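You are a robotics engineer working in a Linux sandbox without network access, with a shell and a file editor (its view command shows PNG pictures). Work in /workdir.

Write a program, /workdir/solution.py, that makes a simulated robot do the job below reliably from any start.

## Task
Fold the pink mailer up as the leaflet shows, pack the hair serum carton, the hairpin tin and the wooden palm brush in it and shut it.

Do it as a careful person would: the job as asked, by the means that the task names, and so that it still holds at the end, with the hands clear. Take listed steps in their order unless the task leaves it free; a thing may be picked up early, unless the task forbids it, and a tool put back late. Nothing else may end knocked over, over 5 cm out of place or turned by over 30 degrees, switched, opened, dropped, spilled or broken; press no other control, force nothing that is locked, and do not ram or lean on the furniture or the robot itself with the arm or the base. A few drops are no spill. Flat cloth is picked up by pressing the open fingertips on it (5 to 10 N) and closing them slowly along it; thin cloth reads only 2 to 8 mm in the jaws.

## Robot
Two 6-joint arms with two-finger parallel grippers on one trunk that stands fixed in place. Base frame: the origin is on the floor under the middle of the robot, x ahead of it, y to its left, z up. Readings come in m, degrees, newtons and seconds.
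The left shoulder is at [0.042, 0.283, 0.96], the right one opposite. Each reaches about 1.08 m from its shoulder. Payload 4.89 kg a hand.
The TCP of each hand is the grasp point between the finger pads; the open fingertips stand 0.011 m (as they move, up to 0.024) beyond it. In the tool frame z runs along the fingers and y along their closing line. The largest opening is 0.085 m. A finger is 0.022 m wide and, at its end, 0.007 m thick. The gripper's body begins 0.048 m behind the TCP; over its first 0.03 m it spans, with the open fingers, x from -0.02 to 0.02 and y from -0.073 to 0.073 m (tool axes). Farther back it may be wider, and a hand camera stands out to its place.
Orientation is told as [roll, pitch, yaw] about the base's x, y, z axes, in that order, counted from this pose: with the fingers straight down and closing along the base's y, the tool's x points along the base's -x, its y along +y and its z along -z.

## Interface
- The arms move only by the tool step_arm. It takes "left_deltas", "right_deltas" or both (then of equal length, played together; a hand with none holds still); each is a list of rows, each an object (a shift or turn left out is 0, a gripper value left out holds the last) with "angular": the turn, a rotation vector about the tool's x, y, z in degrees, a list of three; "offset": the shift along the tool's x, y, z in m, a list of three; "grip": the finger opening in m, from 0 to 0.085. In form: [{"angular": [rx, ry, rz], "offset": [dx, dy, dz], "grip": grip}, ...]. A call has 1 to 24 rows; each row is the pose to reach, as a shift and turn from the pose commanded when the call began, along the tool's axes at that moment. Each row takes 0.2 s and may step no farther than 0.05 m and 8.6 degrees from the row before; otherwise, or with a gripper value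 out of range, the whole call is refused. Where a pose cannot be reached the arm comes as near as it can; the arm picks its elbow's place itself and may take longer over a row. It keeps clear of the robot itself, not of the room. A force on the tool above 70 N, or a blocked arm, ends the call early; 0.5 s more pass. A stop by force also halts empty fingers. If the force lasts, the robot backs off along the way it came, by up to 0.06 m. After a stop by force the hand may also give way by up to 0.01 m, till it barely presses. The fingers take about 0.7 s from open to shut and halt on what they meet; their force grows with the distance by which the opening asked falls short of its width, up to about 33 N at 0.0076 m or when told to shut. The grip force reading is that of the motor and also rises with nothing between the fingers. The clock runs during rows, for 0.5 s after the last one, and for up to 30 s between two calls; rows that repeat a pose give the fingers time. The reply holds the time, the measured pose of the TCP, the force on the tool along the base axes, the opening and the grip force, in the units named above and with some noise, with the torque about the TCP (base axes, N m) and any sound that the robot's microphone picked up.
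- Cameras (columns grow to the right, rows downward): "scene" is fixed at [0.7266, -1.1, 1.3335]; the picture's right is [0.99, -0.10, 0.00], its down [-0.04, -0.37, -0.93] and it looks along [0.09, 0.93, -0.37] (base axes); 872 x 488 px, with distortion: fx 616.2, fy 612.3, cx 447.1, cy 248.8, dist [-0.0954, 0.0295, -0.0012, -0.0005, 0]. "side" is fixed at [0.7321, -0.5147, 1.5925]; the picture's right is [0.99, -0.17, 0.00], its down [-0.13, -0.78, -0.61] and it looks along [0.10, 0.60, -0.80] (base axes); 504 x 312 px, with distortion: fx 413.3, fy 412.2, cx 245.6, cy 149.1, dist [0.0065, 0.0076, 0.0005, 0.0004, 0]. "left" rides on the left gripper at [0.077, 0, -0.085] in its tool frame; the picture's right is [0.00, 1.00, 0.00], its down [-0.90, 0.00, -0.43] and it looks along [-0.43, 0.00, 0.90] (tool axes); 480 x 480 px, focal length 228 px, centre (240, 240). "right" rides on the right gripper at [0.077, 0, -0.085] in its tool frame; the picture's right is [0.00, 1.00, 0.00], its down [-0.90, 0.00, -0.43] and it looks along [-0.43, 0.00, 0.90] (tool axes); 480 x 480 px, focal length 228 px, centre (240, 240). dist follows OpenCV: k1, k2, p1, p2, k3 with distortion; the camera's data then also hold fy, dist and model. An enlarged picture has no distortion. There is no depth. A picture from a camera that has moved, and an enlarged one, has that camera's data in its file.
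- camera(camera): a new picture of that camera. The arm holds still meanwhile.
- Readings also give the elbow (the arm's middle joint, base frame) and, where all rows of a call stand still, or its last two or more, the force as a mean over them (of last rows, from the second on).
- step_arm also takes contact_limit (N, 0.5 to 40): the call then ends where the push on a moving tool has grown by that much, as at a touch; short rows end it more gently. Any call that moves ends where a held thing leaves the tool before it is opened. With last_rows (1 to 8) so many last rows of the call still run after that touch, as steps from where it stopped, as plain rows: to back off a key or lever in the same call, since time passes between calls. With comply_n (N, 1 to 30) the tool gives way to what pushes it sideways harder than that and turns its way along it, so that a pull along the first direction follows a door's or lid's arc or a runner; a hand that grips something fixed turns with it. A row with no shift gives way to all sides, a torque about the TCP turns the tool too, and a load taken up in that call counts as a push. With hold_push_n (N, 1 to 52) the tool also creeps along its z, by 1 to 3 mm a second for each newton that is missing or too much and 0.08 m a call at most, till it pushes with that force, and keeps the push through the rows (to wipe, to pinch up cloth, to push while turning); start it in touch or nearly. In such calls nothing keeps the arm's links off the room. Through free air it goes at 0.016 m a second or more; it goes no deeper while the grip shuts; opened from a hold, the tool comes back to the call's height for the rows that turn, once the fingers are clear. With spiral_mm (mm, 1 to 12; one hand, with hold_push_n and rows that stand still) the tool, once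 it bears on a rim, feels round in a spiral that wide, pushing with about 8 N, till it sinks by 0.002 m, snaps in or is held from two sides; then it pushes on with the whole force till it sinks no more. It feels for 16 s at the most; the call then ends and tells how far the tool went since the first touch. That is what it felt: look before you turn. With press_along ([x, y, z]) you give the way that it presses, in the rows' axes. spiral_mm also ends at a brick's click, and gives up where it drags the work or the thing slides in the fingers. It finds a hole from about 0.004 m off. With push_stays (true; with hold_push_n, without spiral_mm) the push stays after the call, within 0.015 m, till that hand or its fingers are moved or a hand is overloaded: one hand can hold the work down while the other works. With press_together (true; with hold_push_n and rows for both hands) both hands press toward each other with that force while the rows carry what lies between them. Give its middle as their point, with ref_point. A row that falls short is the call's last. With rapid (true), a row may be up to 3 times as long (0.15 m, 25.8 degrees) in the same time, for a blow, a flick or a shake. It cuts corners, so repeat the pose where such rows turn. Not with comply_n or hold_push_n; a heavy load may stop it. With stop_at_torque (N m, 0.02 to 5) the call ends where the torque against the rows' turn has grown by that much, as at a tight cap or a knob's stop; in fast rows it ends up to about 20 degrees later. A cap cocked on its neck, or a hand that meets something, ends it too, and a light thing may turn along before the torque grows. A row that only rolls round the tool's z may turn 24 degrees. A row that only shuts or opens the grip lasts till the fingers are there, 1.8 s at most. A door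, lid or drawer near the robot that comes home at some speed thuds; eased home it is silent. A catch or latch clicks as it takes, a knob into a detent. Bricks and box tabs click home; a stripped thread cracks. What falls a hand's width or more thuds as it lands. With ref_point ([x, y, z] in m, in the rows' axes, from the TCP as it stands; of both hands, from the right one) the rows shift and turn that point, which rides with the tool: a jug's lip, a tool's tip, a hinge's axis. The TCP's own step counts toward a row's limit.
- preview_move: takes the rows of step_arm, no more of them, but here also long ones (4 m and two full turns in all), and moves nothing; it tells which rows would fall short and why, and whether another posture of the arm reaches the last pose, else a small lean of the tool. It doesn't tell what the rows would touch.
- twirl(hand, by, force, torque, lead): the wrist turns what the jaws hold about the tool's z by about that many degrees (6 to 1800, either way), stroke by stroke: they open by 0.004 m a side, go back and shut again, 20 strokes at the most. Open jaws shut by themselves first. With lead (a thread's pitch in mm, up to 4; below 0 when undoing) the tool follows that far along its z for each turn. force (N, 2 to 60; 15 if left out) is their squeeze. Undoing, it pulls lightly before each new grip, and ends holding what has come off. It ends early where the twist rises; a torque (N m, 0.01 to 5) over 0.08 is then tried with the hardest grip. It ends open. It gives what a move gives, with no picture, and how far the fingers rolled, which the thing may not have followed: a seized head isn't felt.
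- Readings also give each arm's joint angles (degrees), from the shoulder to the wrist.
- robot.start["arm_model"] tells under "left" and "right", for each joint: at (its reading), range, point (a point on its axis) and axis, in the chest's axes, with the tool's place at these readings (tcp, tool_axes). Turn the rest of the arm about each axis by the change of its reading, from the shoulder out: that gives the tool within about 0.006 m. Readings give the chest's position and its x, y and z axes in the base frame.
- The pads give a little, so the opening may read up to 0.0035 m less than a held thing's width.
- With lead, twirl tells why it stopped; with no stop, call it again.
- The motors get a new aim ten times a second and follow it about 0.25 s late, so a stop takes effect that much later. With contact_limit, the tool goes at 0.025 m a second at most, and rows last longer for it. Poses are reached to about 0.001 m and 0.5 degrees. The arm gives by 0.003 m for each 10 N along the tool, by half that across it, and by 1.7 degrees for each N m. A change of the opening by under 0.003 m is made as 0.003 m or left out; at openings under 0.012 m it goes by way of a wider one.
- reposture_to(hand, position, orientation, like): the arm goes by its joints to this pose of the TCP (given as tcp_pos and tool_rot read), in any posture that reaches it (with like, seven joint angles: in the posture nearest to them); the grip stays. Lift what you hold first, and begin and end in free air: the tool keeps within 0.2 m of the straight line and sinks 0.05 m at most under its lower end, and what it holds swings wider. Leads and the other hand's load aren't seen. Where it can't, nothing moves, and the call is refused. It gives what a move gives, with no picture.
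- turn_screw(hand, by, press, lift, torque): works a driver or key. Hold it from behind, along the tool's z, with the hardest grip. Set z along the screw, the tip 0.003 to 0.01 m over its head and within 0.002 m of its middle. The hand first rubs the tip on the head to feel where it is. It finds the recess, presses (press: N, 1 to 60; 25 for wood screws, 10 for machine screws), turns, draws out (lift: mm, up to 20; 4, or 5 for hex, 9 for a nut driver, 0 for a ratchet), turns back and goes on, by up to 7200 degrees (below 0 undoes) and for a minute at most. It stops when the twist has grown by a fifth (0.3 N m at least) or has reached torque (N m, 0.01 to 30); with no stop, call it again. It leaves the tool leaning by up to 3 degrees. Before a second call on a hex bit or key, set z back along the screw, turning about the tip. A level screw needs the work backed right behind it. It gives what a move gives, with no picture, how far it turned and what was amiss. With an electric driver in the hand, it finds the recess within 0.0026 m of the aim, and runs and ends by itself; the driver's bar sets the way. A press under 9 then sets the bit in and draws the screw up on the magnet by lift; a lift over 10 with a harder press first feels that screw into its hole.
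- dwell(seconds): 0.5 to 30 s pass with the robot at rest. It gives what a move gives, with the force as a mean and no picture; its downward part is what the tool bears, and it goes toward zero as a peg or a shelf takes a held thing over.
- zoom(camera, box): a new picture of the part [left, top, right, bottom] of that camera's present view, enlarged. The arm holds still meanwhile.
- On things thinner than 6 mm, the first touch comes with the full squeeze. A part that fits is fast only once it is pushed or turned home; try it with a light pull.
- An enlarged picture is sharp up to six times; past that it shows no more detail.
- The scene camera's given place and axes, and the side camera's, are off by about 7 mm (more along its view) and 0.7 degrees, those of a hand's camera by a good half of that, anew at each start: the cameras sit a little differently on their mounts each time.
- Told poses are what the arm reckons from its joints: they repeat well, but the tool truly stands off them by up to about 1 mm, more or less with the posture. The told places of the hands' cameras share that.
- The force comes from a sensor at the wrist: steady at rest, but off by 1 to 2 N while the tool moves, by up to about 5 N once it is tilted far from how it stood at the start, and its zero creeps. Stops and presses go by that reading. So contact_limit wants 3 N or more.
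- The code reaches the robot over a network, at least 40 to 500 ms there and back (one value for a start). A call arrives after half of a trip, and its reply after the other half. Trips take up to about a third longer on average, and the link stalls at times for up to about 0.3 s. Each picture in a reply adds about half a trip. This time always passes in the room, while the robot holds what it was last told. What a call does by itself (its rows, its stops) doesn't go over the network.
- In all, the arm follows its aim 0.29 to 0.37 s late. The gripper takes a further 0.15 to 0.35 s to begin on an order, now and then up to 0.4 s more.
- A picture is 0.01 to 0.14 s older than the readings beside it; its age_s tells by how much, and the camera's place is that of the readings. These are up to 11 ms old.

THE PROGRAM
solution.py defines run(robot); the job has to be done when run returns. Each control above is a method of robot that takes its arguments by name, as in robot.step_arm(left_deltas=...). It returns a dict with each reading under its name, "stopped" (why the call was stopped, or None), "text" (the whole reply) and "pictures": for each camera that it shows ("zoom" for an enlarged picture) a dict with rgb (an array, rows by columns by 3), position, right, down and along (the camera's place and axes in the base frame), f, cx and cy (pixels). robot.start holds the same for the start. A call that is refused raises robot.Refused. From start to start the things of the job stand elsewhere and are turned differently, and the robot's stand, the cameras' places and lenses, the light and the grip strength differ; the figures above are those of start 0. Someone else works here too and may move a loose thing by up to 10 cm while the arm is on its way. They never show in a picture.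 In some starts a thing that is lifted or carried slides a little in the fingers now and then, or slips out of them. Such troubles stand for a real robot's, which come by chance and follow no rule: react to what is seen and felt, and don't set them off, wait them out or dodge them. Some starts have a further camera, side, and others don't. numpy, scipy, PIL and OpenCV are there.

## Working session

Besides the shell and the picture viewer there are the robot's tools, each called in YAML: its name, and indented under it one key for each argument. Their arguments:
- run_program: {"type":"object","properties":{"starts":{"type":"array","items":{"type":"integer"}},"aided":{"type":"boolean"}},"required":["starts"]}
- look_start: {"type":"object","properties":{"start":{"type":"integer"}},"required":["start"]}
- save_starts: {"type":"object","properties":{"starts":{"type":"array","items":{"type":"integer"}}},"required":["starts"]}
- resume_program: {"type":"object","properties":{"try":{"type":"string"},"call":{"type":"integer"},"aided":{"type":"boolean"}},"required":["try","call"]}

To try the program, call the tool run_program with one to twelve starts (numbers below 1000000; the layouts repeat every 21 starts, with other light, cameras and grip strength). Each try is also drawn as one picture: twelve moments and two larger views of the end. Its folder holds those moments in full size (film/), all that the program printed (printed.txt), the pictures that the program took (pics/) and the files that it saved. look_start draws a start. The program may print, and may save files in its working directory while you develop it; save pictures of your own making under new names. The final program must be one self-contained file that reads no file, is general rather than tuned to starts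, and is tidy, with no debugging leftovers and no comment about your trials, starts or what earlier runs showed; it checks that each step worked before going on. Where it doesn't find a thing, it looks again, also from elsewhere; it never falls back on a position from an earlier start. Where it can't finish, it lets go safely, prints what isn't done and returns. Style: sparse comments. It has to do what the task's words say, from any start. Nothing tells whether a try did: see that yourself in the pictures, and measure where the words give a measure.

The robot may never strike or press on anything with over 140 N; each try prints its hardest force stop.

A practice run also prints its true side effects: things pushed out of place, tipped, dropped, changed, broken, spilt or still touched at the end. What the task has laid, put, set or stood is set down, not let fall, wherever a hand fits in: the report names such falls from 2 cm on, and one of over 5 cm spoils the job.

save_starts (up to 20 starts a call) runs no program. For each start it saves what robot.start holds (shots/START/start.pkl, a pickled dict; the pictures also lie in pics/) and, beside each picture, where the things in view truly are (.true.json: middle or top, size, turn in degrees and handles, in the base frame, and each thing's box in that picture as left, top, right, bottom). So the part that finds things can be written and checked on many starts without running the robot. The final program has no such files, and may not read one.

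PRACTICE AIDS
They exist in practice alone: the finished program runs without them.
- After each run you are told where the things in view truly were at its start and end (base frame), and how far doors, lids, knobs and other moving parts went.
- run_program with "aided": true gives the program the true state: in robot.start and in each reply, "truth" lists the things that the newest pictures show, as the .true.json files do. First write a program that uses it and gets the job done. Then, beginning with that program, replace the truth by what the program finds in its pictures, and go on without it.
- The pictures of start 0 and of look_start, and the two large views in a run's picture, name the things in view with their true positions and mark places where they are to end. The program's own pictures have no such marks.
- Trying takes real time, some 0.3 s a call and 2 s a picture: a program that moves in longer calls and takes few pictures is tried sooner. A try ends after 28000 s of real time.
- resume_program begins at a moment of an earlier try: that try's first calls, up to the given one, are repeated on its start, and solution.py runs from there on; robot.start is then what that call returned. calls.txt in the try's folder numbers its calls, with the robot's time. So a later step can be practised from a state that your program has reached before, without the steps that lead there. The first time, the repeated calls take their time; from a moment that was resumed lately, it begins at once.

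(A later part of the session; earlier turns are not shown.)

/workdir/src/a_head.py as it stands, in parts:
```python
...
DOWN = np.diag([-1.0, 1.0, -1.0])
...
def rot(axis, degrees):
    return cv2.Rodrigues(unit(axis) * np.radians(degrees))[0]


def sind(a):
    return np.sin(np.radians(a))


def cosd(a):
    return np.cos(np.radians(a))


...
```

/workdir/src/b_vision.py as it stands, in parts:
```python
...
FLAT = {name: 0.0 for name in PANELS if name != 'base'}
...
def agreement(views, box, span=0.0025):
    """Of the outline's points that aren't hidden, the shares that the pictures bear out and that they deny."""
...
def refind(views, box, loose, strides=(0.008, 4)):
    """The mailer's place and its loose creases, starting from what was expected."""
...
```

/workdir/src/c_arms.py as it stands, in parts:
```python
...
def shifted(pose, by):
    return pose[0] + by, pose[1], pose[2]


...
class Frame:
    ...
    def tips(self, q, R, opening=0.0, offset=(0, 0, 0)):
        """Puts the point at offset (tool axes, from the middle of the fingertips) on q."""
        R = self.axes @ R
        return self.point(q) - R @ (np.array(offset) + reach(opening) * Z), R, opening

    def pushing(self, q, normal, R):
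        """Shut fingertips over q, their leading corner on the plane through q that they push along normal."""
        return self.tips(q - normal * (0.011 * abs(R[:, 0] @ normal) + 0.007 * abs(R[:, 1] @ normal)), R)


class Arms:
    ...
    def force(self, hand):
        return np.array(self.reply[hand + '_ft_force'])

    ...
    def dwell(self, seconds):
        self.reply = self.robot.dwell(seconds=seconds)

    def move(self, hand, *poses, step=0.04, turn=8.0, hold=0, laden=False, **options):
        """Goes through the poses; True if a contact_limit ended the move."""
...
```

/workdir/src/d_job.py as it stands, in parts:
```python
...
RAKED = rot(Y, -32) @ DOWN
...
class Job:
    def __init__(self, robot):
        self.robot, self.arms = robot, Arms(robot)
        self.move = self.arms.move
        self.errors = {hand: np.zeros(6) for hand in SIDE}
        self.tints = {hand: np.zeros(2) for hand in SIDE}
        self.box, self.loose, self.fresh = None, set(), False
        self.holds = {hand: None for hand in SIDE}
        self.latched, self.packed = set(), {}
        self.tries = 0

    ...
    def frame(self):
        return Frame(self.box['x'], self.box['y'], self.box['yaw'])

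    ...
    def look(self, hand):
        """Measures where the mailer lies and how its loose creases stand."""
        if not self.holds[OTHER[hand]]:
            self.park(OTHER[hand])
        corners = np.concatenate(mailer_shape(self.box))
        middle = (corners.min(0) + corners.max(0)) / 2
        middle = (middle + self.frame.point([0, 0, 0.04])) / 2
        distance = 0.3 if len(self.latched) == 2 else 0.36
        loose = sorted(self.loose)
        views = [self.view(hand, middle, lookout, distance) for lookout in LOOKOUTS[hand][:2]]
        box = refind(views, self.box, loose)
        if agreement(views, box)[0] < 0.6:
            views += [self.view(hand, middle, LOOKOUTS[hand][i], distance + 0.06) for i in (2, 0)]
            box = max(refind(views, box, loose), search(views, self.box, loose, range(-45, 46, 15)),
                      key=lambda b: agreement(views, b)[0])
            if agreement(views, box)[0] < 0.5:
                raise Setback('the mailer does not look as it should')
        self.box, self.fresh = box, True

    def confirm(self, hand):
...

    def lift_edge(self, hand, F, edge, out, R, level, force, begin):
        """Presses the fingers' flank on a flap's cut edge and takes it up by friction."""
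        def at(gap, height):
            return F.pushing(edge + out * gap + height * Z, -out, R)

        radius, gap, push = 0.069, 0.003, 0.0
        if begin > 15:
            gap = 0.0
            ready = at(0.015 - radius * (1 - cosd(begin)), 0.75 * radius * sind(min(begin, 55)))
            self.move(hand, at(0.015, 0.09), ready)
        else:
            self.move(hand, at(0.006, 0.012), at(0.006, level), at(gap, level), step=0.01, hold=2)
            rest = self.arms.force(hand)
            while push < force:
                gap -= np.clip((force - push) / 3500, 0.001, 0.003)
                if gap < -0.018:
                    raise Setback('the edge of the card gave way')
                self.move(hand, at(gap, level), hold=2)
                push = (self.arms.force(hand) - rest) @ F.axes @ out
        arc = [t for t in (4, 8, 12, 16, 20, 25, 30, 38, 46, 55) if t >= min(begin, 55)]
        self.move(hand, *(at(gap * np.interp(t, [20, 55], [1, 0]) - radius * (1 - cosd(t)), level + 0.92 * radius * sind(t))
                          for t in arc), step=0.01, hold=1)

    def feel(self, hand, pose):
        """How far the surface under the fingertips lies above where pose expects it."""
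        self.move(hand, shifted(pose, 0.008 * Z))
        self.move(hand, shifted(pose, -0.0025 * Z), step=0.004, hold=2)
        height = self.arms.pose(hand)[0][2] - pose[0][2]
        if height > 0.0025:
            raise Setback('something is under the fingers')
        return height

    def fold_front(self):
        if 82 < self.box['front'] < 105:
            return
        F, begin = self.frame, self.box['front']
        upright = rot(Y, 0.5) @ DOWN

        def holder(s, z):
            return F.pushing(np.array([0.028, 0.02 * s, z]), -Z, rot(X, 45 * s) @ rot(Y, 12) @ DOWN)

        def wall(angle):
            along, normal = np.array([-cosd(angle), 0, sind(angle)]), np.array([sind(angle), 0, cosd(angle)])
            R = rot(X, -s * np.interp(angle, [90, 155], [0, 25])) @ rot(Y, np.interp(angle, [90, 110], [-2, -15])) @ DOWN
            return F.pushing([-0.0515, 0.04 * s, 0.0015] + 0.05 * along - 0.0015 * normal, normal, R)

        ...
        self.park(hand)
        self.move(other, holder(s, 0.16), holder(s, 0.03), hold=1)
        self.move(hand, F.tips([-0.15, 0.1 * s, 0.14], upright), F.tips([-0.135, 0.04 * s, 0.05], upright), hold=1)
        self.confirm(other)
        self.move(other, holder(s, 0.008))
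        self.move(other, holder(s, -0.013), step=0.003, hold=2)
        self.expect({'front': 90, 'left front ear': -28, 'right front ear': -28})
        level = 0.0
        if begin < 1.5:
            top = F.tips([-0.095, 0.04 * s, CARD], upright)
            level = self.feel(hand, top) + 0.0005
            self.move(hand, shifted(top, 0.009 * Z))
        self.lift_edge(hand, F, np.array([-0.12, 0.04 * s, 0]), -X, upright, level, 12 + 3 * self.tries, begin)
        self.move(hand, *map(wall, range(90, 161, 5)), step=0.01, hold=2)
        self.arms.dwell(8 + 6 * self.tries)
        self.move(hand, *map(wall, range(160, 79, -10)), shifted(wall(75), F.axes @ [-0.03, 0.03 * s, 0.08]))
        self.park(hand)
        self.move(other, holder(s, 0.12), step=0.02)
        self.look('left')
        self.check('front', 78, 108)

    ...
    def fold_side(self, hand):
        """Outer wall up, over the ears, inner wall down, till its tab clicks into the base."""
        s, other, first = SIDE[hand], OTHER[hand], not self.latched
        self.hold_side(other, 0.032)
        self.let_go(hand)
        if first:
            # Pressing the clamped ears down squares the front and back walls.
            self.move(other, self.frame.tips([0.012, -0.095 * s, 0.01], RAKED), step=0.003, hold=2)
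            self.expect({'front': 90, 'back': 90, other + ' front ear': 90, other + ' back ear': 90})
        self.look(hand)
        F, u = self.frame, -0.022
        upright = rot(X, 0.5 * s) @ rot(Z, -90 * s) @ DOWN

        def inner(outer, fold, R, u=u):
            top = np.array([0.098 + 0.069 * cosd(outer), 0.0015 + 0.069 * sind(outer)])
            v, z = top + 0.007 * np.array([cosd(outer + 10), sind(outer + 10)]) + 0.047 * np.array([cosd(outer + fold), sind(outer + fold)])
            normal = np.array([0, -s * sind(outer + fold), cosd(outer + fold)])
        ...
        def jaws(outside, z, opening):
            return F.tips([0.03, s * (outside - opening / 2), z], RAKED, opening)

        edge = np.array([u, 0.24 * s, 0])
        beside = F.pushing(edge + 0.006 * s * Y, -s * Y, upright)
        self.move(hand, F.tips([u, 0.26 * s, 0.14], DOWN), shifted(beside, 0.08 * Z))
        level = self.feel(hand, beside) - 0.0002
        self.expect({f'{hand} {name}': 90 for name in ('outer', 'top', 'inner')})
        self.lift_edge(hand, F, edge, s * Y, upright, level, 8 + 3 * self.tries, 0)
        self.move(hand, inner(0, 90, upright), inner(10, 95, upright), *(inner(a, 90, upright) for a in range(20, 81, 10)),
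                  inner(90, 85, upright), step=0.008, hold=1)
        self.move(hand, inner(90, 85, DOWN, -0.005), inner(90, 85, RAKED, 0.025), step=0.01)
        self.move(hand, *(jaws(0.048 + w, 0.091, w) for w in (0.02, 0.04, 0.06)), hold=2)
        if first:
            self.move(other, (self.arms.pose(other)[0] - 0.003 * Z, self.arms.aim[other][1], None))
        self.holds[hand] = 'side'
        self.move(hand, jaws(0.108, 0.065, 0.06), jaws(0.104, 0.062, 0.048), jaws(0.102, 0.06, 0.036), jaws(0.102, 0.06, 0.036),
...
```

```bash
cd /workdir; sed -n 308,330p src/d_job.py; cat dev/hook.py dev/build.py dev/last.sh; ls runs | tail -5; ls runs/031_start9 | head -50
```

```text
        self.look('left')
        self.check('back', 74, 108)

    def fold_ears(self, hand):
        s, other, goal = SIDE[hand], OTHER[hand], (0.7, 0.21, 0)
        if not self.is_at(*goal, 0.02):
            self.let_go('right')
            self.park('right')
            self.swing(goal, 25)
            self.look('right')
            if not self.is_at(*goal, 0.02):
                raise Setback('the mailer slipped')
        if not self.holds[other]:
            self.let_go(hand)
            self.move(hand, self.frame.tips([0, 0.24 * s, 0.16], DOWN))
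            self.move(other, self.frame.tips([-0.05, -0.12 * s, 0.16], DOWN))
            self.hold_front(other)
        F = self.frame
        out = F.axes @ (s * Y)

        def ear(end, angle, r=0.036, back=0.0):
            inward = -end * X
            along, normal = s * Y * cosd(angle) + inward * sind(angle), inward * cosd(angle) - s * Y * sind(angle)


# ======== development hook (not part of the final program)
import pickle as _pk, sys as _sys, time as _time, os as _os
_LOG = open('log.txt', 'w'); _print = print; _S = {'n': 0, 'truth': {}, 'views': [], 'looks': 0, 't': 0}
def _log(*a): _LOG.write(' '.join(str(x) for x in a) + '\n'); _LOG.flush()
def print(*a): _log('>>>', *a); _print(*a)
_NAMES = {'front wall': 'front', 'back wall': 'back', 'lid': 'lid', 'tuck flap': 'tuck'}
for _s in SIDE:
    _NAMES.update({f'{_s} {a}': f'{_s} {b}' for a, b in (('front ear', 'front ear'), ('back ear', 'back ear'), ('outer wall', 'outer'), ('wall top', 'top'), ('inner wall', 'inner'), ('lid wing', 'wing'))})
def _short(n): return ''.join(w[0] for w in n.split()) if ' ' in n else n[:2]
class _Proxy:
    def __init__(s, robot): s._r = robot; s.start = robot.start; s.Refused = robot.Refused
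    def __getattr__(s, name):
        f = getattr(s._r, name)
        def call(**k):
            r = f(**k); _S['n'] += 1; _S['t'] = r.get('time_s', _S['t'])
            if name == 'zoom':
                for t in r.get('truth') or []: _S['truth'][t['name'].replace('pink mailer ', '')] = t
            else:
                fr = _sys._getframe(1)
                while fr and fr.f_code.co_name in ('move', 'dwell', 'call', 'view', 'park'): fr = fr.f_back
                extra = [l for l in r['text'].split('\n') if l and not l.startswith(('left_', 'right_', 'time_s', 'chest', 'left joints', 'right joints', 'stopped in'))]
                h = 'left' if 'left_deltas' in k else 'right'; F = np.round(r[h + '_ft_force']).astype(int)
                line = f"   [{_S['n']}] {fr.f_code.co_name}:{fr.f_lineno} {h[0]} F={F} w={r[h + '_grip_width'] * 1000:.1f} z={(r[h + '_tcp_pos'][2] - .74) * 1000:.1f} {(r['stopped'] or '')[:70]} {';'.join(extra)[:120]}"
                _ALL.write(line + '\n'); _ALL.flush()
                if extra or r['stopped'] and 'held thing' not in r['stopped'] and 'contact_limit' not in k: _log(line)
            return r
        return call
_ALL = open('all.txt', 'w')
def _compare(job, tag):
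    T = _S['truth']; b = job.box; s = ''
    if 'pink mailer' in T:
        m = T['pink mailer']; s = f"d=({(b['x'] - m['centre'][0]) * 1000:.1f},{(b['y'] - m['centre'][1]) * 1000:.1f},{wrap(b['yaw'] - m['yaw'] - 90, 180):.1f})"
    tr = {_NAMES[n]: t['now'] for n, t in T.items() if n in _NAMES}
    for n in FLAT:
        if n in job.loose or n in tr and abs(tr[n] - b[n]) > 5: s += f" {_short(n)}={b[n]:.0f}" + (f"/{tr[n]:.0f}" if n in tr else '')
    a = agreement(_S['views'], b) if _S['views'] else (0, 0)
    _log(f"  [{_S['n']}] {tag} ({b['x']:.3f},{b['y']:.3f},{b['yaw']:.0f}) ag={a[0]:.2f}/{len(_S['views'])} {s}")
_picture = Job.picture
def _pic(self, hand, window=WIDE):
    v = _picture(self, hand, window); _S['views'].append(v); return v
Job.picture = _pic
def _dump(job, before, tag):
    _S['looks'] += 1
    _pk.dump({'tag': tag, 'before': before, 'box': job.box, 'loose': job.loose, 'truth': _S['truth'], 'errors': job.errors, 'tints': job.tints,
              'views': [(v.camera, v.told, v.f, v.centre) for v in _S['views']]}, open(f"look{_S['looks']:02d}.pkl", 'wb'))
def _wrap(name):
    f = getattr(Job, name)
    def g(self, *a):
        _S['truth'] = {}; _S['views'] = []; before = dict(self.box or {})
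        try: return f(self, *a)
        finally:
            if self.box:
                if name == 'confirm':
                    ag = agreement(_S['views'], self.box, 0.006); _ALL.write(f'confirm {ag}\n')
                    if ag[1] > 0.25 or ag[0] < 0.4: _log(f"  [{_S['n']}] confirm {a} {ag[0]:.2f} {ag[1]:.2f}")
                else: _compare(self, name + ''.join(' ' + x[0] for x in a))
                _dump(self, before, name)
    setattr(Job, name, g)
for _n in ('look', 'survey', 'confirm'): _wrap(_n)
_spot = spot_good; _GN = {'carton': 'hair serum carton', 'tin': 'hairpin tin', 'brush': 'wooden palm brush'}
def spot_good(view, name, foot):
    it, sh = _spot(view, name, foot); t = _S['truth'].get(_GN[name])
    _log(f"  [{_S['n']}] {name} ({it['x']:.3f},{it['y']:.3f},{it['yaw']:.0f}) sh={sh:.2f}" + (f" d=({(it['x'] - t['centre'][0]) * 1000:.0f},{(it['y'] - t['centre'][1]) * 1000:.0f},{wrap(it['yaw'] - t['yaw'] - 90, 180):.0f}) z={t['foot_top_z']} tilt={t['tilt']}" if t else ''))
    return it, sh
_attempt = Job.attempt; _KEEP = ('errors', 'tints', 'box', 'loose', 'fresh', 'holds', 'latched', 'packed')
def _att(self, step, *a):
    i = _S['step'] = _S.get('step', -1) + 1
    if i < _FROM: return
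    if i > _UPTO: raise GiveUp('dev stop')
    if i == _FROM and _STATE:
        d = _pk.loads(_STATE); _S['n'] = d['n']; self.arms.aim = d['aim']; self.__dict__.update({k: d[k] for k in _KEEP if k in d})
        self.arms.dwell(0.5)
    if i: self.arms.dwell(0.5) if 'left_tcp_pos' not in self.arms.reply else 0
    _pk.dump({'n': _S['n'], 'aim': self.arms.aim, **{k: getattr(self, k) for k in _KEEP}}, open(f'state{i}.pkl', 'wb'))
    _log(f"== {i} {step.__name__} {' '.join(a)} call {_S['n']} t={_S['t']:.0f}")
    return _attempt(self, step, *a)
Job.attempt = _att
_init = Arms.__init__
def _ini(self, robot):
    if 'left_tcp_pos' not in robot.start: robot.start = robot.dwell(seconds=0.5)
    _init(self, robot)
Arms.__init__ = _ini
_run = run
def run(robot): _run(_Proxy(robot))
"""build.py [final | FROM RUN] [upto=N]"""
import sys, glob, pickle
src = ''.join(open(f).read() for f in sorted(glob.glob('/workdir/src/*.py')))
a = [x for x in sys.argv[1:] if '=' not in x]; o = dict(x.split('=') for x in sys.argv[1:] if '=' in x)
if a != ['final']:
    state = open(f'/workdir/runs/{a[1]}/state{a[0]}.pkl', 'rb').read() if a else None
    if state: print('resume at call', pickle.loads(state)['n'])
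    src += f"\n_FROM = {a[0] if a else 0}; _UPTO = {o.get('upto', 99)}; _STATE = {state!r}\n" + open('/workdir/dev/hook.py').read()
open('/workdir/solution.py', 'w').write(src)
#!/bin/bash
# last.sh [N runs] [width]
for d in $(ls -dtr /workdir/runs/* | tail -${1:-1}); do echo "##### $d"; grep -v -E '^(Setback|The mailer|Gave up)' $d/printed.txt | tail -12; cut -c1-${2:-200} $d/log.txt; done
029_start9
030_start1
030_start16
030_start5
031_start9
all.txt
calls.txt
film
film.png
log.txt
look01.pkl
look02.pkl
look03.pkl
look04.pkl
look05.pkl
look06.pkl
look07.pkl
look08.pkl
look09.pkl
look10.pkl
look11.pkl
look12.pkl
look13.pkl
look14.pkl
look15.pkl
look16.pkl
look17.pkl
look18.pkl
look19.pkl
look20.pkl
look21.pkl
look22.pkl
look23.pkl
look24.pkl
look25.pkl
look26.pkl
pics
printed.txt
solution.py
state0.pkl
state1.pkl
state2.pkl
state3.pkl
state4.pkl
state5.pkl
```

```bash
cd /workdir; cat runs/031_start9/all.txt | cut -c1-200 | sed -n 1,200p
```

```text
   [1] survey:535 r F=[0 0 1] w=85.1 z=280.3  
   [2] survey:536 l F=[ 1 -1  0] w=85.1 z=277.0  
   [4] survey:536 l F=[ 1  1 -1] w=85.1 z=287.5  
   [6] survey:541 l F=[0 0 0] w=85.1 z=243.6  
   [8] survey:542 l F=[ 0 -1  0] w=85.1 z=104.2  
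   [10] survey:543 l F=[ 0  0 -1] w=85.1 z=279.5  
   [11] survey:544 r F=[-1  0  2] w=85.1 z=249.1  
   [13] survey:544 r F=[-1  0  1] w=85.1 z=250.5  
   [15] survey:544 r F=[-2  0  0] w=85.1 z=251.5  
   [17] survey:545 r F=[-1  0  0] w=85.1 z=106.9  
   [19] fold_front:718 r F=[0 0 0] w=85.1 z=279.8  
   [20] fold_front:719 l F=[ 1 -1 -2] w=0.0 z=53.0  
   [21] fold_front:720 r F=[-1 -1  1] w=0.0 z=73.5  
confirm (np.float64(0.8947368421052632), np.float64(0.017543859649122806))
   [23] fold_front:722 l F=[ 1  0 -2] w=0.0 z=30.6  
   [24] fold_front:723 l F=[-10  -1  31] w=0.0 z=24.1  
   [25] feel:694 r F=[0 0 0] w=0.0 z=34.5  
   [26] feel:695 r F=[-2 -2  6] w=0.0 z=26.6  
   [27] fold_front:729 r F=[0 0 0] w=0.0 z=35.5  
   [28] lift_edge:680 r F=[0 0 1] w=0.0 z=24.1  
   [29] lift_edge:686 r F=[-1  0  1] w=0.0 z=23.5  
   [30] lift_edge:686 r F=[-4  1  2] w=0.0 z=23.7  
   [31] lift_edge:686 r F=[-8  0  3] w=0.0 z=23.8  
   [32] lift_edge:686 r F=[-10   1   3] w=0.0 z=23.8  
   [33] lift_edge:686 r F=[-11  -1   3] w=0.0 z=23.8  
   [34] lift_edge:686 r F=[-13   0   3] w=0.0 z=23.9  
   [35] lift_edge:689 r F=[-1 -1  0] w=0.0 z=75.9  
   [36] fold_front:731 r F=[-1  0  1] w=0.0 z=44.4  
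   [37] fold_front:732 r F=[-1  0  1] w=0.0 z=44.5  
   [38] fold_front:733 r F=[ 0 -1  0] w=0.0 z=149.7  
   [39] fold_front:734 r F=[-1  0  0] w=0.0 z=280.3  
   [40] fold_front:735 l F=[ 1 -1 -2] w=0.0 z=142.7  
   [41] look:578 l F=[0 0 0] w=85.1 z=274.4  
   [43] look:578 l F=[ 1  0 -1] w=85.1 z=282.6  
   [45] withdraw:1042 l F=[ 0 -1  0] w=85.1 z=280.1  
   [46] look:578 l F=[ 1 -1  0] w=85.1 z=258.4  
   [48] look:578 l F=[1 0 0] w=85.1 z=266.9  
   [50] fold_front:719 l F=[ 1 -1 -1] w=0.0 z=52.7  
   [51] fold_front:720 r F=[0 0 1] w=0.0 z=73.0  
confirm (np.float64(0.9026548672566371), np.float64(0.008849557522123894))
   [53] fold_front:722 l F=[ 1 -1 -1] w=0.0 z=30.8  
   [54] fold_front:723 l F=[-10  -2  32] w=0.0 z=24.0  
   [55] lift_edge:680 r F=[0 0 1] w=0.0 z=24.0  
   [56] lift_edge:686 r F=[0 0 1] w=0.0 z=23.6  
   [57] lift_edge:686 r F=[-5  0  2] w=0.0 z=23.7  
   [58] lift_edge:686 r F=[-10   0   3] w=0.0 z=23.9  
   [59] lift_edge:686 r F=[-12   1   3] w=0.0 z=23.7  
   [60] lift_edge:686 r F=[-13   1   3] w=0.0 z=23.7  
   [61] lift_edge:686 r F=[-14   1   3] w=0.0 z=23.8  
   [62] lift_edge:686 r F=[-16   1   4] w=0.0 z=23.9  
   [63] lift_edge:689 r F=[-5  0  0] w=0.0 z=74.3  
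   [64] fold_front:731 r F=[-13   1  12] w=0.0 z=50.2  
   [65] fold_front:732 r F=[-7  2  7] w=0.0 z=47.4  
   [66] fold_front:733 r F=[0 0 0] w=0.0 z=150.2  
   [67] fold_front:734 r F=[0 0 0] w=0.0 z=279.5  
   [68] fold_front:735 l F=[ 1 -1 -2] w=0.0 z=142.9  
   [69] look:578 l F=[ 1  0 -1] w=85.1 z=274.1  
   [71] look:578 l F=[1 0 0] w=85.1 z=282.9  
   [73] grasp:600 l F=[0 1 0] w=50.0 z=138.9  
confirm (np.float64(0.8925619834710744), np.float64(0.024793388429752067))
   [75] grasp:603 l F=[0 0 1] w=50.0 z=63.9  
   [76] grasp:604 l F=[0 0 0] w=2.8 z=63.4  
   [77] carry:640 l F=[0 1 0] w=2.8 z=63.8  
   [78] carry:640 l F=[-1  0  2] w=2.8 z=63.3  
   [79] let_go:625 l F=[0 1 1] w=2.8 z=63.3  
   [80] let_go:626 l F=[0 0 0] w=44.8 z=63.3  
   [81] let_go:627 l F=[0 0 0] w=44.8 z=163.0  
   [82] look:578 l F=[0 0 0] w=84.7 z=273.9  
   [84] look:578 l F=[1 0 1] w=84.7 z=282.5  
   [86] fold_back:763 l F=[0 0 0] w=50.0 z=161.2  
confirm (np.float64(0.9448818897637795), np.float64(0.015748031496062992))
   [88] fold_back:765 l F=[0 0 0] w=50.0 z=30.9  
   [89] fold_back:766 l F=[-2 -3 30] w=52.8 z=25.2  
   [90] fold_back:767 r F=[-2 -1 -1] w=0.0 z=179.8  
   [91] fold_back:768 r F=[-2 -1 -2] w=0.0 z=-11.6  
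   [92] fold_back:770 r F=[-3 -6  1] w=0.0 z=63.5  
   [93] fold_back:770 r F=[ -9 -14  17] w=0.0 z=44.9  
   [94] fold_back:771 r F=[-4 -7 12] w=0.0 z=42.4  
   [95] fold_back:772 r F=[-2  0 -2] w=0.0 z=90.5  
   [96] fold_back:772 r F=[-1  0  1] w=0.0 z=210.3  
   [97] fold_back:774 l F=[ 0 -1  0] w=50.0 z=32.2 stopped in row 4 (left hand): the held thing left the tool; the comman 
   [98] fold_back:774 l F=[0 0 1] w=50.0 z=32.2  
   [99] fold_back:774 l F=[-1  0  0] w=50.0 z=161.9  
   [100] look:572 r F=[0 0 0] w=0.0 z=281.0  
   [101] look:578 l F=[ 0  0 -1] w=84.7 z=305.4  
   [103] look:578 l F=[1 0 0] w=84.7 z=312.7  
   [105] grasp:600 l F=[-1  0  0] w=50.0 z=136.4  
confirm (np.float64(0.8880597014925373), np.float64(0.03731343283582089))
   [107] grasp:603 l F=[-1  0  0] w=50.0 z=61.0  
   [108] grasp:604 l F=[-2  0  0] w=2.8 z=61.2  
   [109] carry:640 l F=[ 1 -1  0] w=2.8 z=61.5  
   [110] carry:640 l F=[ 2 -1  0] w=2.8 z=61.5  
   [111] look:578 r F=[0 0 2] w=85.1 z=287.7  
   [113] look:578 r F=[-1  0  0] w=85.1 z=281.0  
   [115] fold_ears:805 r F=[0 0 2] w=0.0 z=32.1  
   [116] fold_ears:806 r F=[ 1 -2  3] w=0.0 z=32.1  
   [117] fold_ears:806 r F=[ 1 -2  3] w=0.0 z=32.1  
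   [118] fold_ears:807 r F=[-1  0  2] w=0.0 z=62.1  
   [119] fold_ears:805 r F=[0 0 3] w=0.0 z=32.2  
   [120] fold_ears:806 r F=[-1 -1  3] w=0.0 z=32.3  
   [121] fold_ears:806 r F=[-1 -1  2] w=0.0 z=32.4  
   [122] fold_ears:807 r F=[0 0 2] w=0.0 z=62.8  
   [123] fold_ears:809 r F=[0 0 2] w=0.0 z=142.5  
   [124] look:578 r F=[-1  0  2] w=85.1 z=286.6  
   [126] look:578 r F=[-1 -1  0] w=85.1 z=279.9  
   [128] let_go:625 l F=[1 0 0] w=2.8 z=61.0  
   [129] let_go:626 l F=[0 0 0] w=44.8 z=61.0  
   [130] let_go:627 l F=[ 0  0 -1] w=44.8 z=160.6  
   [131] fold_ears:789 l F=[-1  0  0] w=0.0 z=184.3  
   [132] fold_ears:790 r F=[0 0 0] w=0.0 z=184.2  
   [133] grasp:600 r F=[0 0 2] w=49.7 z=136.1  
confirm (np.float64(0.9025974025974026), np.float64(0.032467532467532464))
   [135] grasp:603 r F=[-1  0  2] w=50.0 z=60.8  
   [136] grasp:604 r F=[0 0 3] w=2.8 z=61.1  
   [137] fold_ears:805 l F=[ 2 -1 -2] w=0.0 z=32.5  
   [138] fold_ears:806 l F=[ 4  3 -1] w=0.0 z=32.4  
   [139] fold_ears:806 l F=[ 4  3 -1] w=0.0 z=32.4  
   [140] fold_ears:807 l F=[ 2 -1 -2] w=0.0 z=62.3  
   [141] fold_ears:805 l F=[ 3  0 -1] w=0.0 z=32.2  
   [142] fold_ears:806 l F=[ 2  0 -1] w=0.0 z=32.4  
   [143] fold_ears:806 l F=[ 2  0 -2] w=0.0 z=32.4  
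   [144] fold_ears:807 l F=[ 2 -1 -2] w=0.0 z=62.3  
   [145] fold_ears:809 l F=[ 2 -1 -2] w=0.0 z=142.3  
   [146] look:578 l F=[ 1  0 -1] w=85.1 z=299.6  
   [148] look:578 l F=[ 1  0 -1] w=85.1 z=308.4  
   [150] hold_side:620 l F=[2 0 0] w=50.4 z=188.2  
   [151] grasp:600 l F=[1 0 0] w=50.4 z=126.5  
confirm (np.float64(0.8776978417266187), np.float64(0.050359712230215826))
   [153] grasp:603 l F=[1 0 1] w=50.4 z=52.2  
   [154] grasp:604 l F=[2 2 1] w=3.2 z=52.1  
   [155] let_go:625 r F=[-1 -2  1] w=2.8 z=61.3  
   [156] let_go:626 r F=[-1  0  2] w=44.8 z=61.2  
   [157] let_go:627 r F=[-1  0  2] w=44.8 z=161.2  
   [158] fold_side:821 l F=[-1  0 19] w=2.8 z=39.7  
   [159] look:578 r F=[-1  0  2] w=84.7 z=290.3  
   [161] look:578 r F=[-1  0  0] w=84.7 z=282.8  
   [163] fold_side:838 r F=[-1  0  1] w=0.0 z=104.0  
   [164] feel:694 r F=[-1  0  0] w=0.0 z=31.9  
   [165] feel:695 r F=[-2 -1  7] w=0.0 z=23.8  
   [166] lift_edge:680 r F=[0 0 1] w=0.0 z=23.8  
   [167] lift_edge:686 r F=[ 0 -7  3] w=0.0 z=23.8  
   [168] lift_edge:686 r F=[ 0 -7  3] w=0.0 z=23.8  
   [169] lift_edge:686 r F=[  0 -11   3] w=0.0 z=24.0  
   [170] lift_edge:689 r F=[-1 -8  8] w=0.0 z=78.6  
   [171] fold_side:842 r F=[0 0 0] w=0.0 z=118.2  
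   [172] fold_side:842 r F=[ 0 -1  1] w=0.0 z=106.9  
   [173] fold_side:844 r F=[-2 -1 -1] w=0.0 z=108.7  
   [174] fold_side:845 r F=[-2  0 -1] w=60.5 z=106.3  
   [175] fold_side:847 l F=[-1  2 10] w=3.2 z=38.3  
   [176] fold_side:849 r F=[-2  0 -1] w=36.4 z=56.8  
   [177] fold_side:851 r F=[-1  0 -1] w=11.9 z=55.0  
   [178] fold_side:852 r F=[-1 -3 -1] w=3.2 z=54.9  
   [179] let_go:625 l F=[0 3 0] w=2.8 z=38.4  
   [180] let_go:626 l F=[1 1 0] w=44.8 z=38.4  
   [181] let_go:627 l F=[1 0 0] w=44.8 z=138.3  
   [182] let_go:625 r F=[-2 -1 -1] w=2.8 z=55.2  
   [183] let_go:626 r F=[-2  0 -1] w=44.8 z=55.1  
   [184] let_go:627 r F=[-2 -1 -1] w=44.8 z=155.3  
   [185] withdraw:1042 l F=[0 0 1] w=44.8 z=280.1  
   [186] withdraw:1042 r F=[-1  0  0] w=44.8 z=280.5  
   [187] look:578 l F=[0 0 0] w=84.7 z=307.3  
   [189] look:578 l F=[1 0 0] w=84.7 z=315.9  
   [191] hold_side:620 l F=[1 0 0] w=50.0 z=187.8  
   [192] grasp:600 l F=[1 0 0] w=50.0 z=127.1  
confirm (np.float64(0.8955223880597015), np.float64(0.029850746268656716))
   [194] grasp:603 l F=[1 0 0] w=50.0 z=52.5  
   [195] grasp:604 l F=[1 0 0] w=2.8 z=52.5  
   [196] fold_side:821 l F=[-10   1  33] w=2.8 z=46.4  
   [197] look:578 r F=[-1  0  2] w=84.7 z=290.2  
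   [199] look:578 r F=[-2  0  0] w=84.7 z=282.6  
   [201] fold_side:838 r F=[-1  0  0] w=0.0 z=104.6  
   [202] feel:694 r F=[-1 -1  0] w=0.0 z=31.9  
   [203] feel:695 r F=[-2  2  4] w=0.0 z=23.7  
   [204] lift_edge:680 r F=[-1 -1  2] w=0.0 z=23.9  
   [205] lift_edge:686 r F=[-1 -1  2] w=0.0 z=23.8  
   [206] lift_edge:686 r F=[-1 -1  2] w=0.0 z=23.9  
   [207] lift_edge:686 r F=[-1 -1  2] w=0.0 z=23.8  
   [208] lift_edge:686 r F=[-2 -2  2] w=0.0 z=23.8  
   [209] lift_edge:686 r F=[-1 -5  4] w=0.0 z=25.5  
   [210] lift_edge:686 r F=[-2 -8  7] w=0.0 z=26.7  
   [211] lift_edge:686 r F=[-3 -9  8] w=0.0 z=27.0  
   [212] lift_edge:686 r F=[ -4 -10   9] w=0.0 z=27.3  
   [213] lift_edge:686 r F=[ -4 -11  10] w=0.0 z=28.2  
   [214] lift_edge:686 r F=[ -3 -11  11] w=0.0 z=28.7  
   [215] let_go:625 l F=[2 5 0] w=3.2 z=45.1  
   [216] let_go:626 l F=[1 0 0] w=44.8 z=44.0  
   [217] let_go:627 l F=[1 1 0] w=44.8 z=143.9  
   [218] withdraw:1042 l F=[-1  0  0] w=44.8 z=280.2  
   [219] withdraw:1042 r F=[0 0 1] w=0.0 z=279.9  
   [220] look:578 l F=[ 0 -1 -1] w=84.7 z=306.9  
   [222] look:578 l F=[ 1  0 -1] w=84.7 z=316.1  
   [224] hold_side:620 l F=[0 0 0] w=50.0 z=187.6  
   [225] grasp:600 l F=[1 1 0] w=50.0 z=126.9  
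confirm (np.float64(0.8955223880597015), np.float64(0.029850746268656716))
   [227] grasp:603 l F=[1 1 0] w=50.0 z=51.9  
   [228] grasp:604 l F=[1 0 0] w=2.8 z=51.9  
   [229] fold_side:821 l F=[-9  1 33] w=3.2 z=45.8  
   [230] look:578 r F=[-1  0  2] w=85.1 z=290.4  
   [232] look:578 r F=[-2 -1  0] w=85.1 z=282.2  
   [234] fold_side:838 r F=[0 0 1] w=0.0 z=103.6  
```

```bash
cd /workdir; python3 - <<'EOF'
import re
p='src/d_job.py'; s=open(p).read()
a=s.index("    def lift_edge("); b=s.index("    def feel(")
s=s[:a]+'''    def lift_edge(self, hand, F, edge, out, R, level, force, radius):
        """Starts a flap up by friction on its cut edge, then takes it again with the fingertips well below that edge."""
        def at(angle, gap, height):
            return F.pushing(edge + out * (gap - radius * (1 - cosd(angle))) + height * Z, -out, R)

        way, clear = -F.axes @ out, at(0, 0.007, 0.012)
        for more in (0, 3, 6):
            self.move(hand, clear, at(0, 0.007, level), at(0, 0.003, level), step=0.01, hold=2)
            rest = self.arms.force(hand)
            if not self.arms.press(hand, way, rest, 3, 0.011):
                break
            self.arms.press(hand, way, rest, force + more, 0.014)
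            gap = (at(0, 0, level)[0] - self.arms.aim[hand][0]) @ way
            self.move(hand, *(at(t, gap * np.interp(t, [20, 55], [1, 0]), level + 0.92 * radius * sind(t))
                              for t in range(4, 37, 4)), hold=3)
            risen = (rest - self.arms.force(hand)) @ way > 2.5
            self.move(hand, at(0, 0.007, 0.038), step=0.01)
            if risen:
                break
        self.move(hand, clear, *(at(t, 0, max(radius * sind(t) - 0.016, 0.003)) for t in range(10, 81, 5)), step=0.01)

'''+s[b:]
s=s.replace("upright, level, 12 + 3 * self.tries, begin)","upright, level, 15, 0.069)")
s=s.replace("upright, level, 8 + 3 * self.tries, 0)","upright, level, 10, 0.066)")
s=s.replace('''        F, begin = self.frame, self.box['front']
        upright = rot(Y, 0.5) @ DOWN
''','''        F, flat = self.frame, self.box['front'] < 2
        upright = rot(Y, 0.5) @ DOWN
''').replace("        if begin < 1.5:\n","        if flat:\n")
s=s.replace('''            self.move(other, self.frame.tips([0.012, -0.095 * s, 0.01], RAKED), step=0.003, hold=2)
''','''            self.arms.press(other, -Z, self.arms.force(other), 17, 0.024)
''')
s=s.replace('''        box = refind(views, self.box, loose)
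        if agreement(views, box)[0] < 0.6:
''','''        box = refind(views, self.box, loose)
        if agreement(views, box)[0] < 0.84:
            lagging = [{**box, **{k: self.box[k] + lag * (self.seen[k] - self.box[k]) for k in loose}} for lag in (0.4, 0.8, 1)]
            box = max(box, *(refind(views, guess, loose) for guess in lagging), key=lambda b: agreement(views, b)[0])
        if agreement(views, box)[0] < 0.6:
''')
s=s.replace("        self.box, self.fresh = box, True\n","        self.box, self.seen, self.fresh = box, dict(box), True\n")
s=s.replace("self.box, self.loose, self.fresh = None, set(), False","self.box, self.seen, self.loose, self.fresh = None, FLAT, set(), False")
open(p,'w').write(s)
p='src/c_arms.py'; s=open(p).read()
s+='''
    def press(self, hand, way, rest, force, limit):
        """Creeps along way, limit at most, till the push exceeds the reading rest by force; True if it does."""
        start, gone = self.aim[hand], 0.0
        while (missing := force - (rest - self.force(hand)) @ way) > 0 and gone < limit:
            gone += np.clip(missing / 2500, 0.002, 0.004)
            self.move(hand, shifted(start, gone * way), hold=2)
        return missing <= 0
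'''
open(p,'w').write(s)
p='dev/hook.py'; s=open(p).read()
s=s.replace("'errors', 'tints', 'box',","'errors', 'tints', 'box', 'seen',")
s=s.replace("self.arms.dwell(0.5)\n    if i:","self.arms.dwell(0.5)\n        if 'seen' not in d: self.seen = dict(self.box)\n    if i:")
s=s.replace("('move', 'dwell', 'call', 'view', 'park')","('move', 'dwell', 'call', 'view', 'park', 'press')")
open(p,'w').write(s)
EOF
python3 --version; python3 dev/dry.py 9 | tail -5; python3 dev/build.py 5 031_start9
```

```text
Python 3.13.15
time 445
resume at call 149
```

resume_program:
  try: "031_start9"
  call: 149
  aided: true

```text
start 9: the program ran to its end; ended at 1254 s after 306 calls; force stops 0; side effects: none; picture: runs/032_start9/film.png
truly, at the start (base frame, m): pink mailer middle [0.776, 0.173, 0.741], turned -99.0 degrees; hair serum carton middle [0.838, -0.153, 0.757], turned -85.0 degrees; pink mailer inside top [0.78, 0.172, 0.743], turned -99.0 degrees; hairpin tin middle [0.754, -0.167, 0.756], turned -78.0 degrees; wooden palm brush middle [0.922, -0.14, 0.757], turned -75.0 degrees; pink mailer left front ear middle [0.712, 0.302, 0.741], turned to -0.0 degrees (shut 90.0, open 0.0); pink mailer front wall middle [0.691, 0.187, 0.741], turned to 0.0 degrees (shut 90.0, open 0.0); pink mailer left outer wall middle [0.798, 0.304, 0.741], turned to -0.0 degrees (shut 90.0, open 0.0); goods board middle [0.838, -0.153, 0.744], turned -81.0 degrees; pink mailer left wall top middle [0.804, 0.341, 0.741], turned to -0.0 degrees (shut 90.0, open 0.0); pink mailer left inner wall middle [0.81, 0.378, 0.741], turned to -0.0 degrees (shut 90.0, open 0.0); pink mailer left back ear middle [0.878, 0.275, 0.741], turned to 0.0 degrees (shut 90.0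, open 0.0); pink mailer back wall middle [0.861, 0.158, 0.741], turned to -0.0 degrees (shut 90.0, open 0.0); pink mailer right inner wall middle [0.742, -0.032, 0.741], turned to -0.0 degrees (shut 90.0, open 0.0); pink mailer right front ear middle [0.673, 0.07, 0.741], turned to -0.0 degrees (shut 90.0, open 0.0); hair towel middle [0.989, -0.393, 0.758], its own corners [[0.944, -0.27, 0.744], [1.063, -0.308, 0.743], [1.13, -0.418, 0.743], [0.932, -0.479, 0.743]], 34% lying open
truly, at the end (base frame, m): pink mailer middle [0.7, 0.099, 0.741], turned -91.0 degrees; hair serum carton middle [0.701, 0.099, 0.752], turned -91.0 degrees; pink mailer inside top [0.704, 0.099, 0.743], turned -91.0 degrees; hairpin tin middle [0.7, 0.101, 0.769], turned -91.0 degrees; wooden palm brush middle [0.697, 0.1, 0.786], turned -89.0 degrees; pink mailer left wall top middle [0.702, 0.195, 0.811], turned to 87.1 degrees (shut 90.0, open 0.0); pink mailer left front ear middle [0.673, 0.195, 0.775], turned to 89.5 degrees (shut 90.0, open 0.0); pink mailer left outer wall middle [0.702, 0.198, 0.776], turned to 89.6 degrees (shut 90.0, open 0.0); pink mailer left inner wall middle [0.702, 0.191, 0.777], turned to 92.3 degrees (shut 90.0, open 0.0); pink mailer left lid wing middle [0.704, 0.184, 0.783], turned to 95.0 degrees (shut 90.0, open 0.0); pink mailer left back ear middle [0.73, 0.194, 0.774], turned to 89.5 degrees (shut 90.0, open 0.0); pink mailer right wall top middle [0.699, 0.004, 0.811], turned to 83.9 degrees (shut 90.0, open 0.0); pink mailer right front ear middle [0.669, 0.005, 0.775], turned to 89.5 degrees (shut 90.0, open 0.0); pink mailer front wall middle [0.649, 0.1, 0.776], turned to 89.5 degrees (shut 90.0, open 0.0); pink mailer tuck flap middle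 [0.652, 0.1, 0.775], turned to 88.1 degrees (shut 90.0, open 0.0); pink mailer right outer wall middle [0.698, 0.001, 0.776], turned to 89.6 degrees (shut 90.0, open 0.0)
truly, parts that move: pink mailer left front ear turns from 90 (shut) to 0 (open) degrees: -0 at the start, -49.5 to 156.4 on the way, 89.5 at the end; pink mailer front wall turns from 90 (shut) to 0 (open) degrees: 0 at the start, 0 to 152.5 on the way, 89.5 at the end; pink mailer left outer wall turns from 90 (shut) to 0 (open) degrees: -0 at the start, -0.1 to 90.4 on the way, 89.6 at the end; pink mailer left wall top turns from 90 (shut) to 0 (open) degrees: -0 at the start, -0.1 to 89.7 on the way, 87.1 at the end; pink mailer left inner wall turns from 90 (shut) to 0 (open) degrees: -0 at the start, -0 to 136.4 on the way, 92.3 at the end; pink mailer left back ear turns from 90 (shut) to 0 (open) degrees: 0 at the start, -53.9 to 153.2 on the way, 89.5 at the end; pink mailer back wall turns from 90 (shut) to 0 (open) degrees: -0 at the start, -0 to 153.7 on the way, 90.9 at the end; pink mailer right inner wall turns from 90 (shut) to 0 (open) degrees: -0 at the start, -0 to 135.6 on the way, 95.5 at the end
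Setback: the lid fold stands at 84 degrees
Setback: the lid fold stands at 84 degrees
Setback: the lid fold stands at 84 degrees
Setback: the lid fold stands at 84 degrees
Gave up (the lid fold stands at 84 degrees). Not done: shutting the lid
```

```bash
cd /workdir; dev/last.sh 1 220
```

```text
##### /workdir/runs/032_start9
== 5 fold_side right call 150 t=401
  [165] look r (0.703,0.209,0) ag=0.90/2 d=(0.8,-0.1,0.5) fr=90/90 ba=77/78 li=-37/-37 lfe=90/90 lbe=91/90 rfe=91/90 rbe=85/85
   [193] fold_side:867 r F=[-5 -4 43] w=12.9 z=35.3  heard: click
== 6 fold_side left call 194 t=507
  [201] look l (0.707,0.211,1) ag=0.82/2 d=(1.7,-1.0,0.5) li=-39/-37 lfe=89/88 lbe=88/86
   [229] fold_side:867 l F=[-2  4 56] w=10.1 z=36.4  heard: click
== 7 pack carton call 230 t=597
  [239] look r (0.710,0.120,8) ag=0.88/2 d=(1.3,0.7,-0.4) li=-37/-37
  [247] look r (0.710,0.120,8) ag=0.87/2 d=(1.3,-0.3,-0.2) li=-38/-37
  [249] carton (0.839,-0.153,4) sh=0.54 d=(1,-0,-1) z=[0.748, 0.766] tilt=0
  [251] carton (0.838,-0.153,5) sh=0.63 d=(0,0,0) z=[0.748, 0.766] tilt=0
  [263] carton (0.709,0.119,8) sh=0.62 d=(1,0,0) z=[0.743, 0.761] tilt=0
== 8 pack tin call 264 t=671
  [266] tin (0.755,-0.168,12) sh=0.99 d=(1,-1,0) z=[0.748, 0.764] tilt=0
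  [268] tin (0.754,-0.168,12) sh=0.97 d=(0,-1,0) z=[0.748, 0.764] tilt=0
  [280] tin (0.712,0.120,8) sh=0.95 d=(0,-2,0) z=[0.761, 0.777] tilt=0
== 9 pack brush call 281 t=706
  [283] brush (0.921,-0.141,12) sh=0.64 d=(-1,-1,-3) z=[0.748, 0.766] tilt=0
  [285] brush (0.922,-0.141,14) sh=0.62 d=(0,-1,-1) z=[0.748, 0.766] tilt=0
  [297] brush (0.709,0.119,10) sh=0.77 d=(0,-1,1) z=[0.777, 0.795] tilt=0
== 10 fold_wing left call 298 t=743
  [308] look l (0.702,0.121,8) ag=0.88/2 d=(1.4,0.0,-0.3) li=-39/-37
  [320] look l (0.702,0.121,8) ag=0.86/2 d=(1.0,-0.0,-0.3) li=-39/-39 lw=97/96
== 11 fold_tuck  call 320 t=802
  [334] look r (0.691,0.109,-8) ag=0.90/2 d=(1.1,-0.2,0.5) li=-39/-39 lw=94/96 rt=90/85
  [344] look r (0.691,0.108,-8) ag=0.92/2 d=(1.0,-0.7,0.4) li=-40/-40 tu=53/51 lw=94/95 rt=90/85
== 12 fold_wing right call 344 t=859
  [356] look r (0.691,0.109,-8) ag=0.93/2 d=(1.2,-0.2,0.4) li=-39/-39 tu=53/51 lw=94/95 rw=98/97 rt=90/84
== 13 shut  call 356 t=899
  [365] look r (0.700,0.099,-0) ag=0.89/2 d=(1.3,0.3,-0.1) li=-39/-39 tu=52/51 lw=94/95 rw=98/97 rt=90/84
  [385] look r (0.700,0.100,-1) ag=0.89/2 d=(-0.0,-0.5,0.1) li=84/92 tu=84/88 rt=90/84 ri=90/95
>>> Setback: the lid fold stands at 84 degrees
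  [390] look l (0.700,0.099,-1) ag=0.89/2 d=(0.4,-0.9,0.3) li=81/92 tu=86/88 rt=90/84
  [408] look r (0.700,0.099,-1) ag=0.88/2 d=(0.2,-0.5,-0.0) li=84/92 tu=84/88 rt=90/84 ri=90/95
>>> Setback: the lid fold stands at 84 degrees
  [413] look l (0.701,0.099,-1) ag=0.87/2 d=(0.6,-0.8,0.1) li=88/92 tu=85/88 rt=90/84
  [431] look r (0.701,0.099,-1) ag=0.88/2 d=(0.8,0.5,-0.2) li=84/92 tu=84/88 rt=90/84 ri=90/95
>>> Setback: the lid fold stands at 84 degrees
  [436] look l (0.701,0.099,-1) ag=0.90/2 d=(0.8,-0.1,-0.0) li=80/92 tu=86/88 rt=90/84
  [454] look r (0.701,0.099,-1) ag=0.89/2 d=(1.0,0.2,-0.2) li=84/92 tu=84/88 rt=90/84 ri=90/96
>>> Setback: the lid fold stands at 84 degrees
>>> Gave up (the lid fold stands at 84 degrees). Not done: shutting the lid
```

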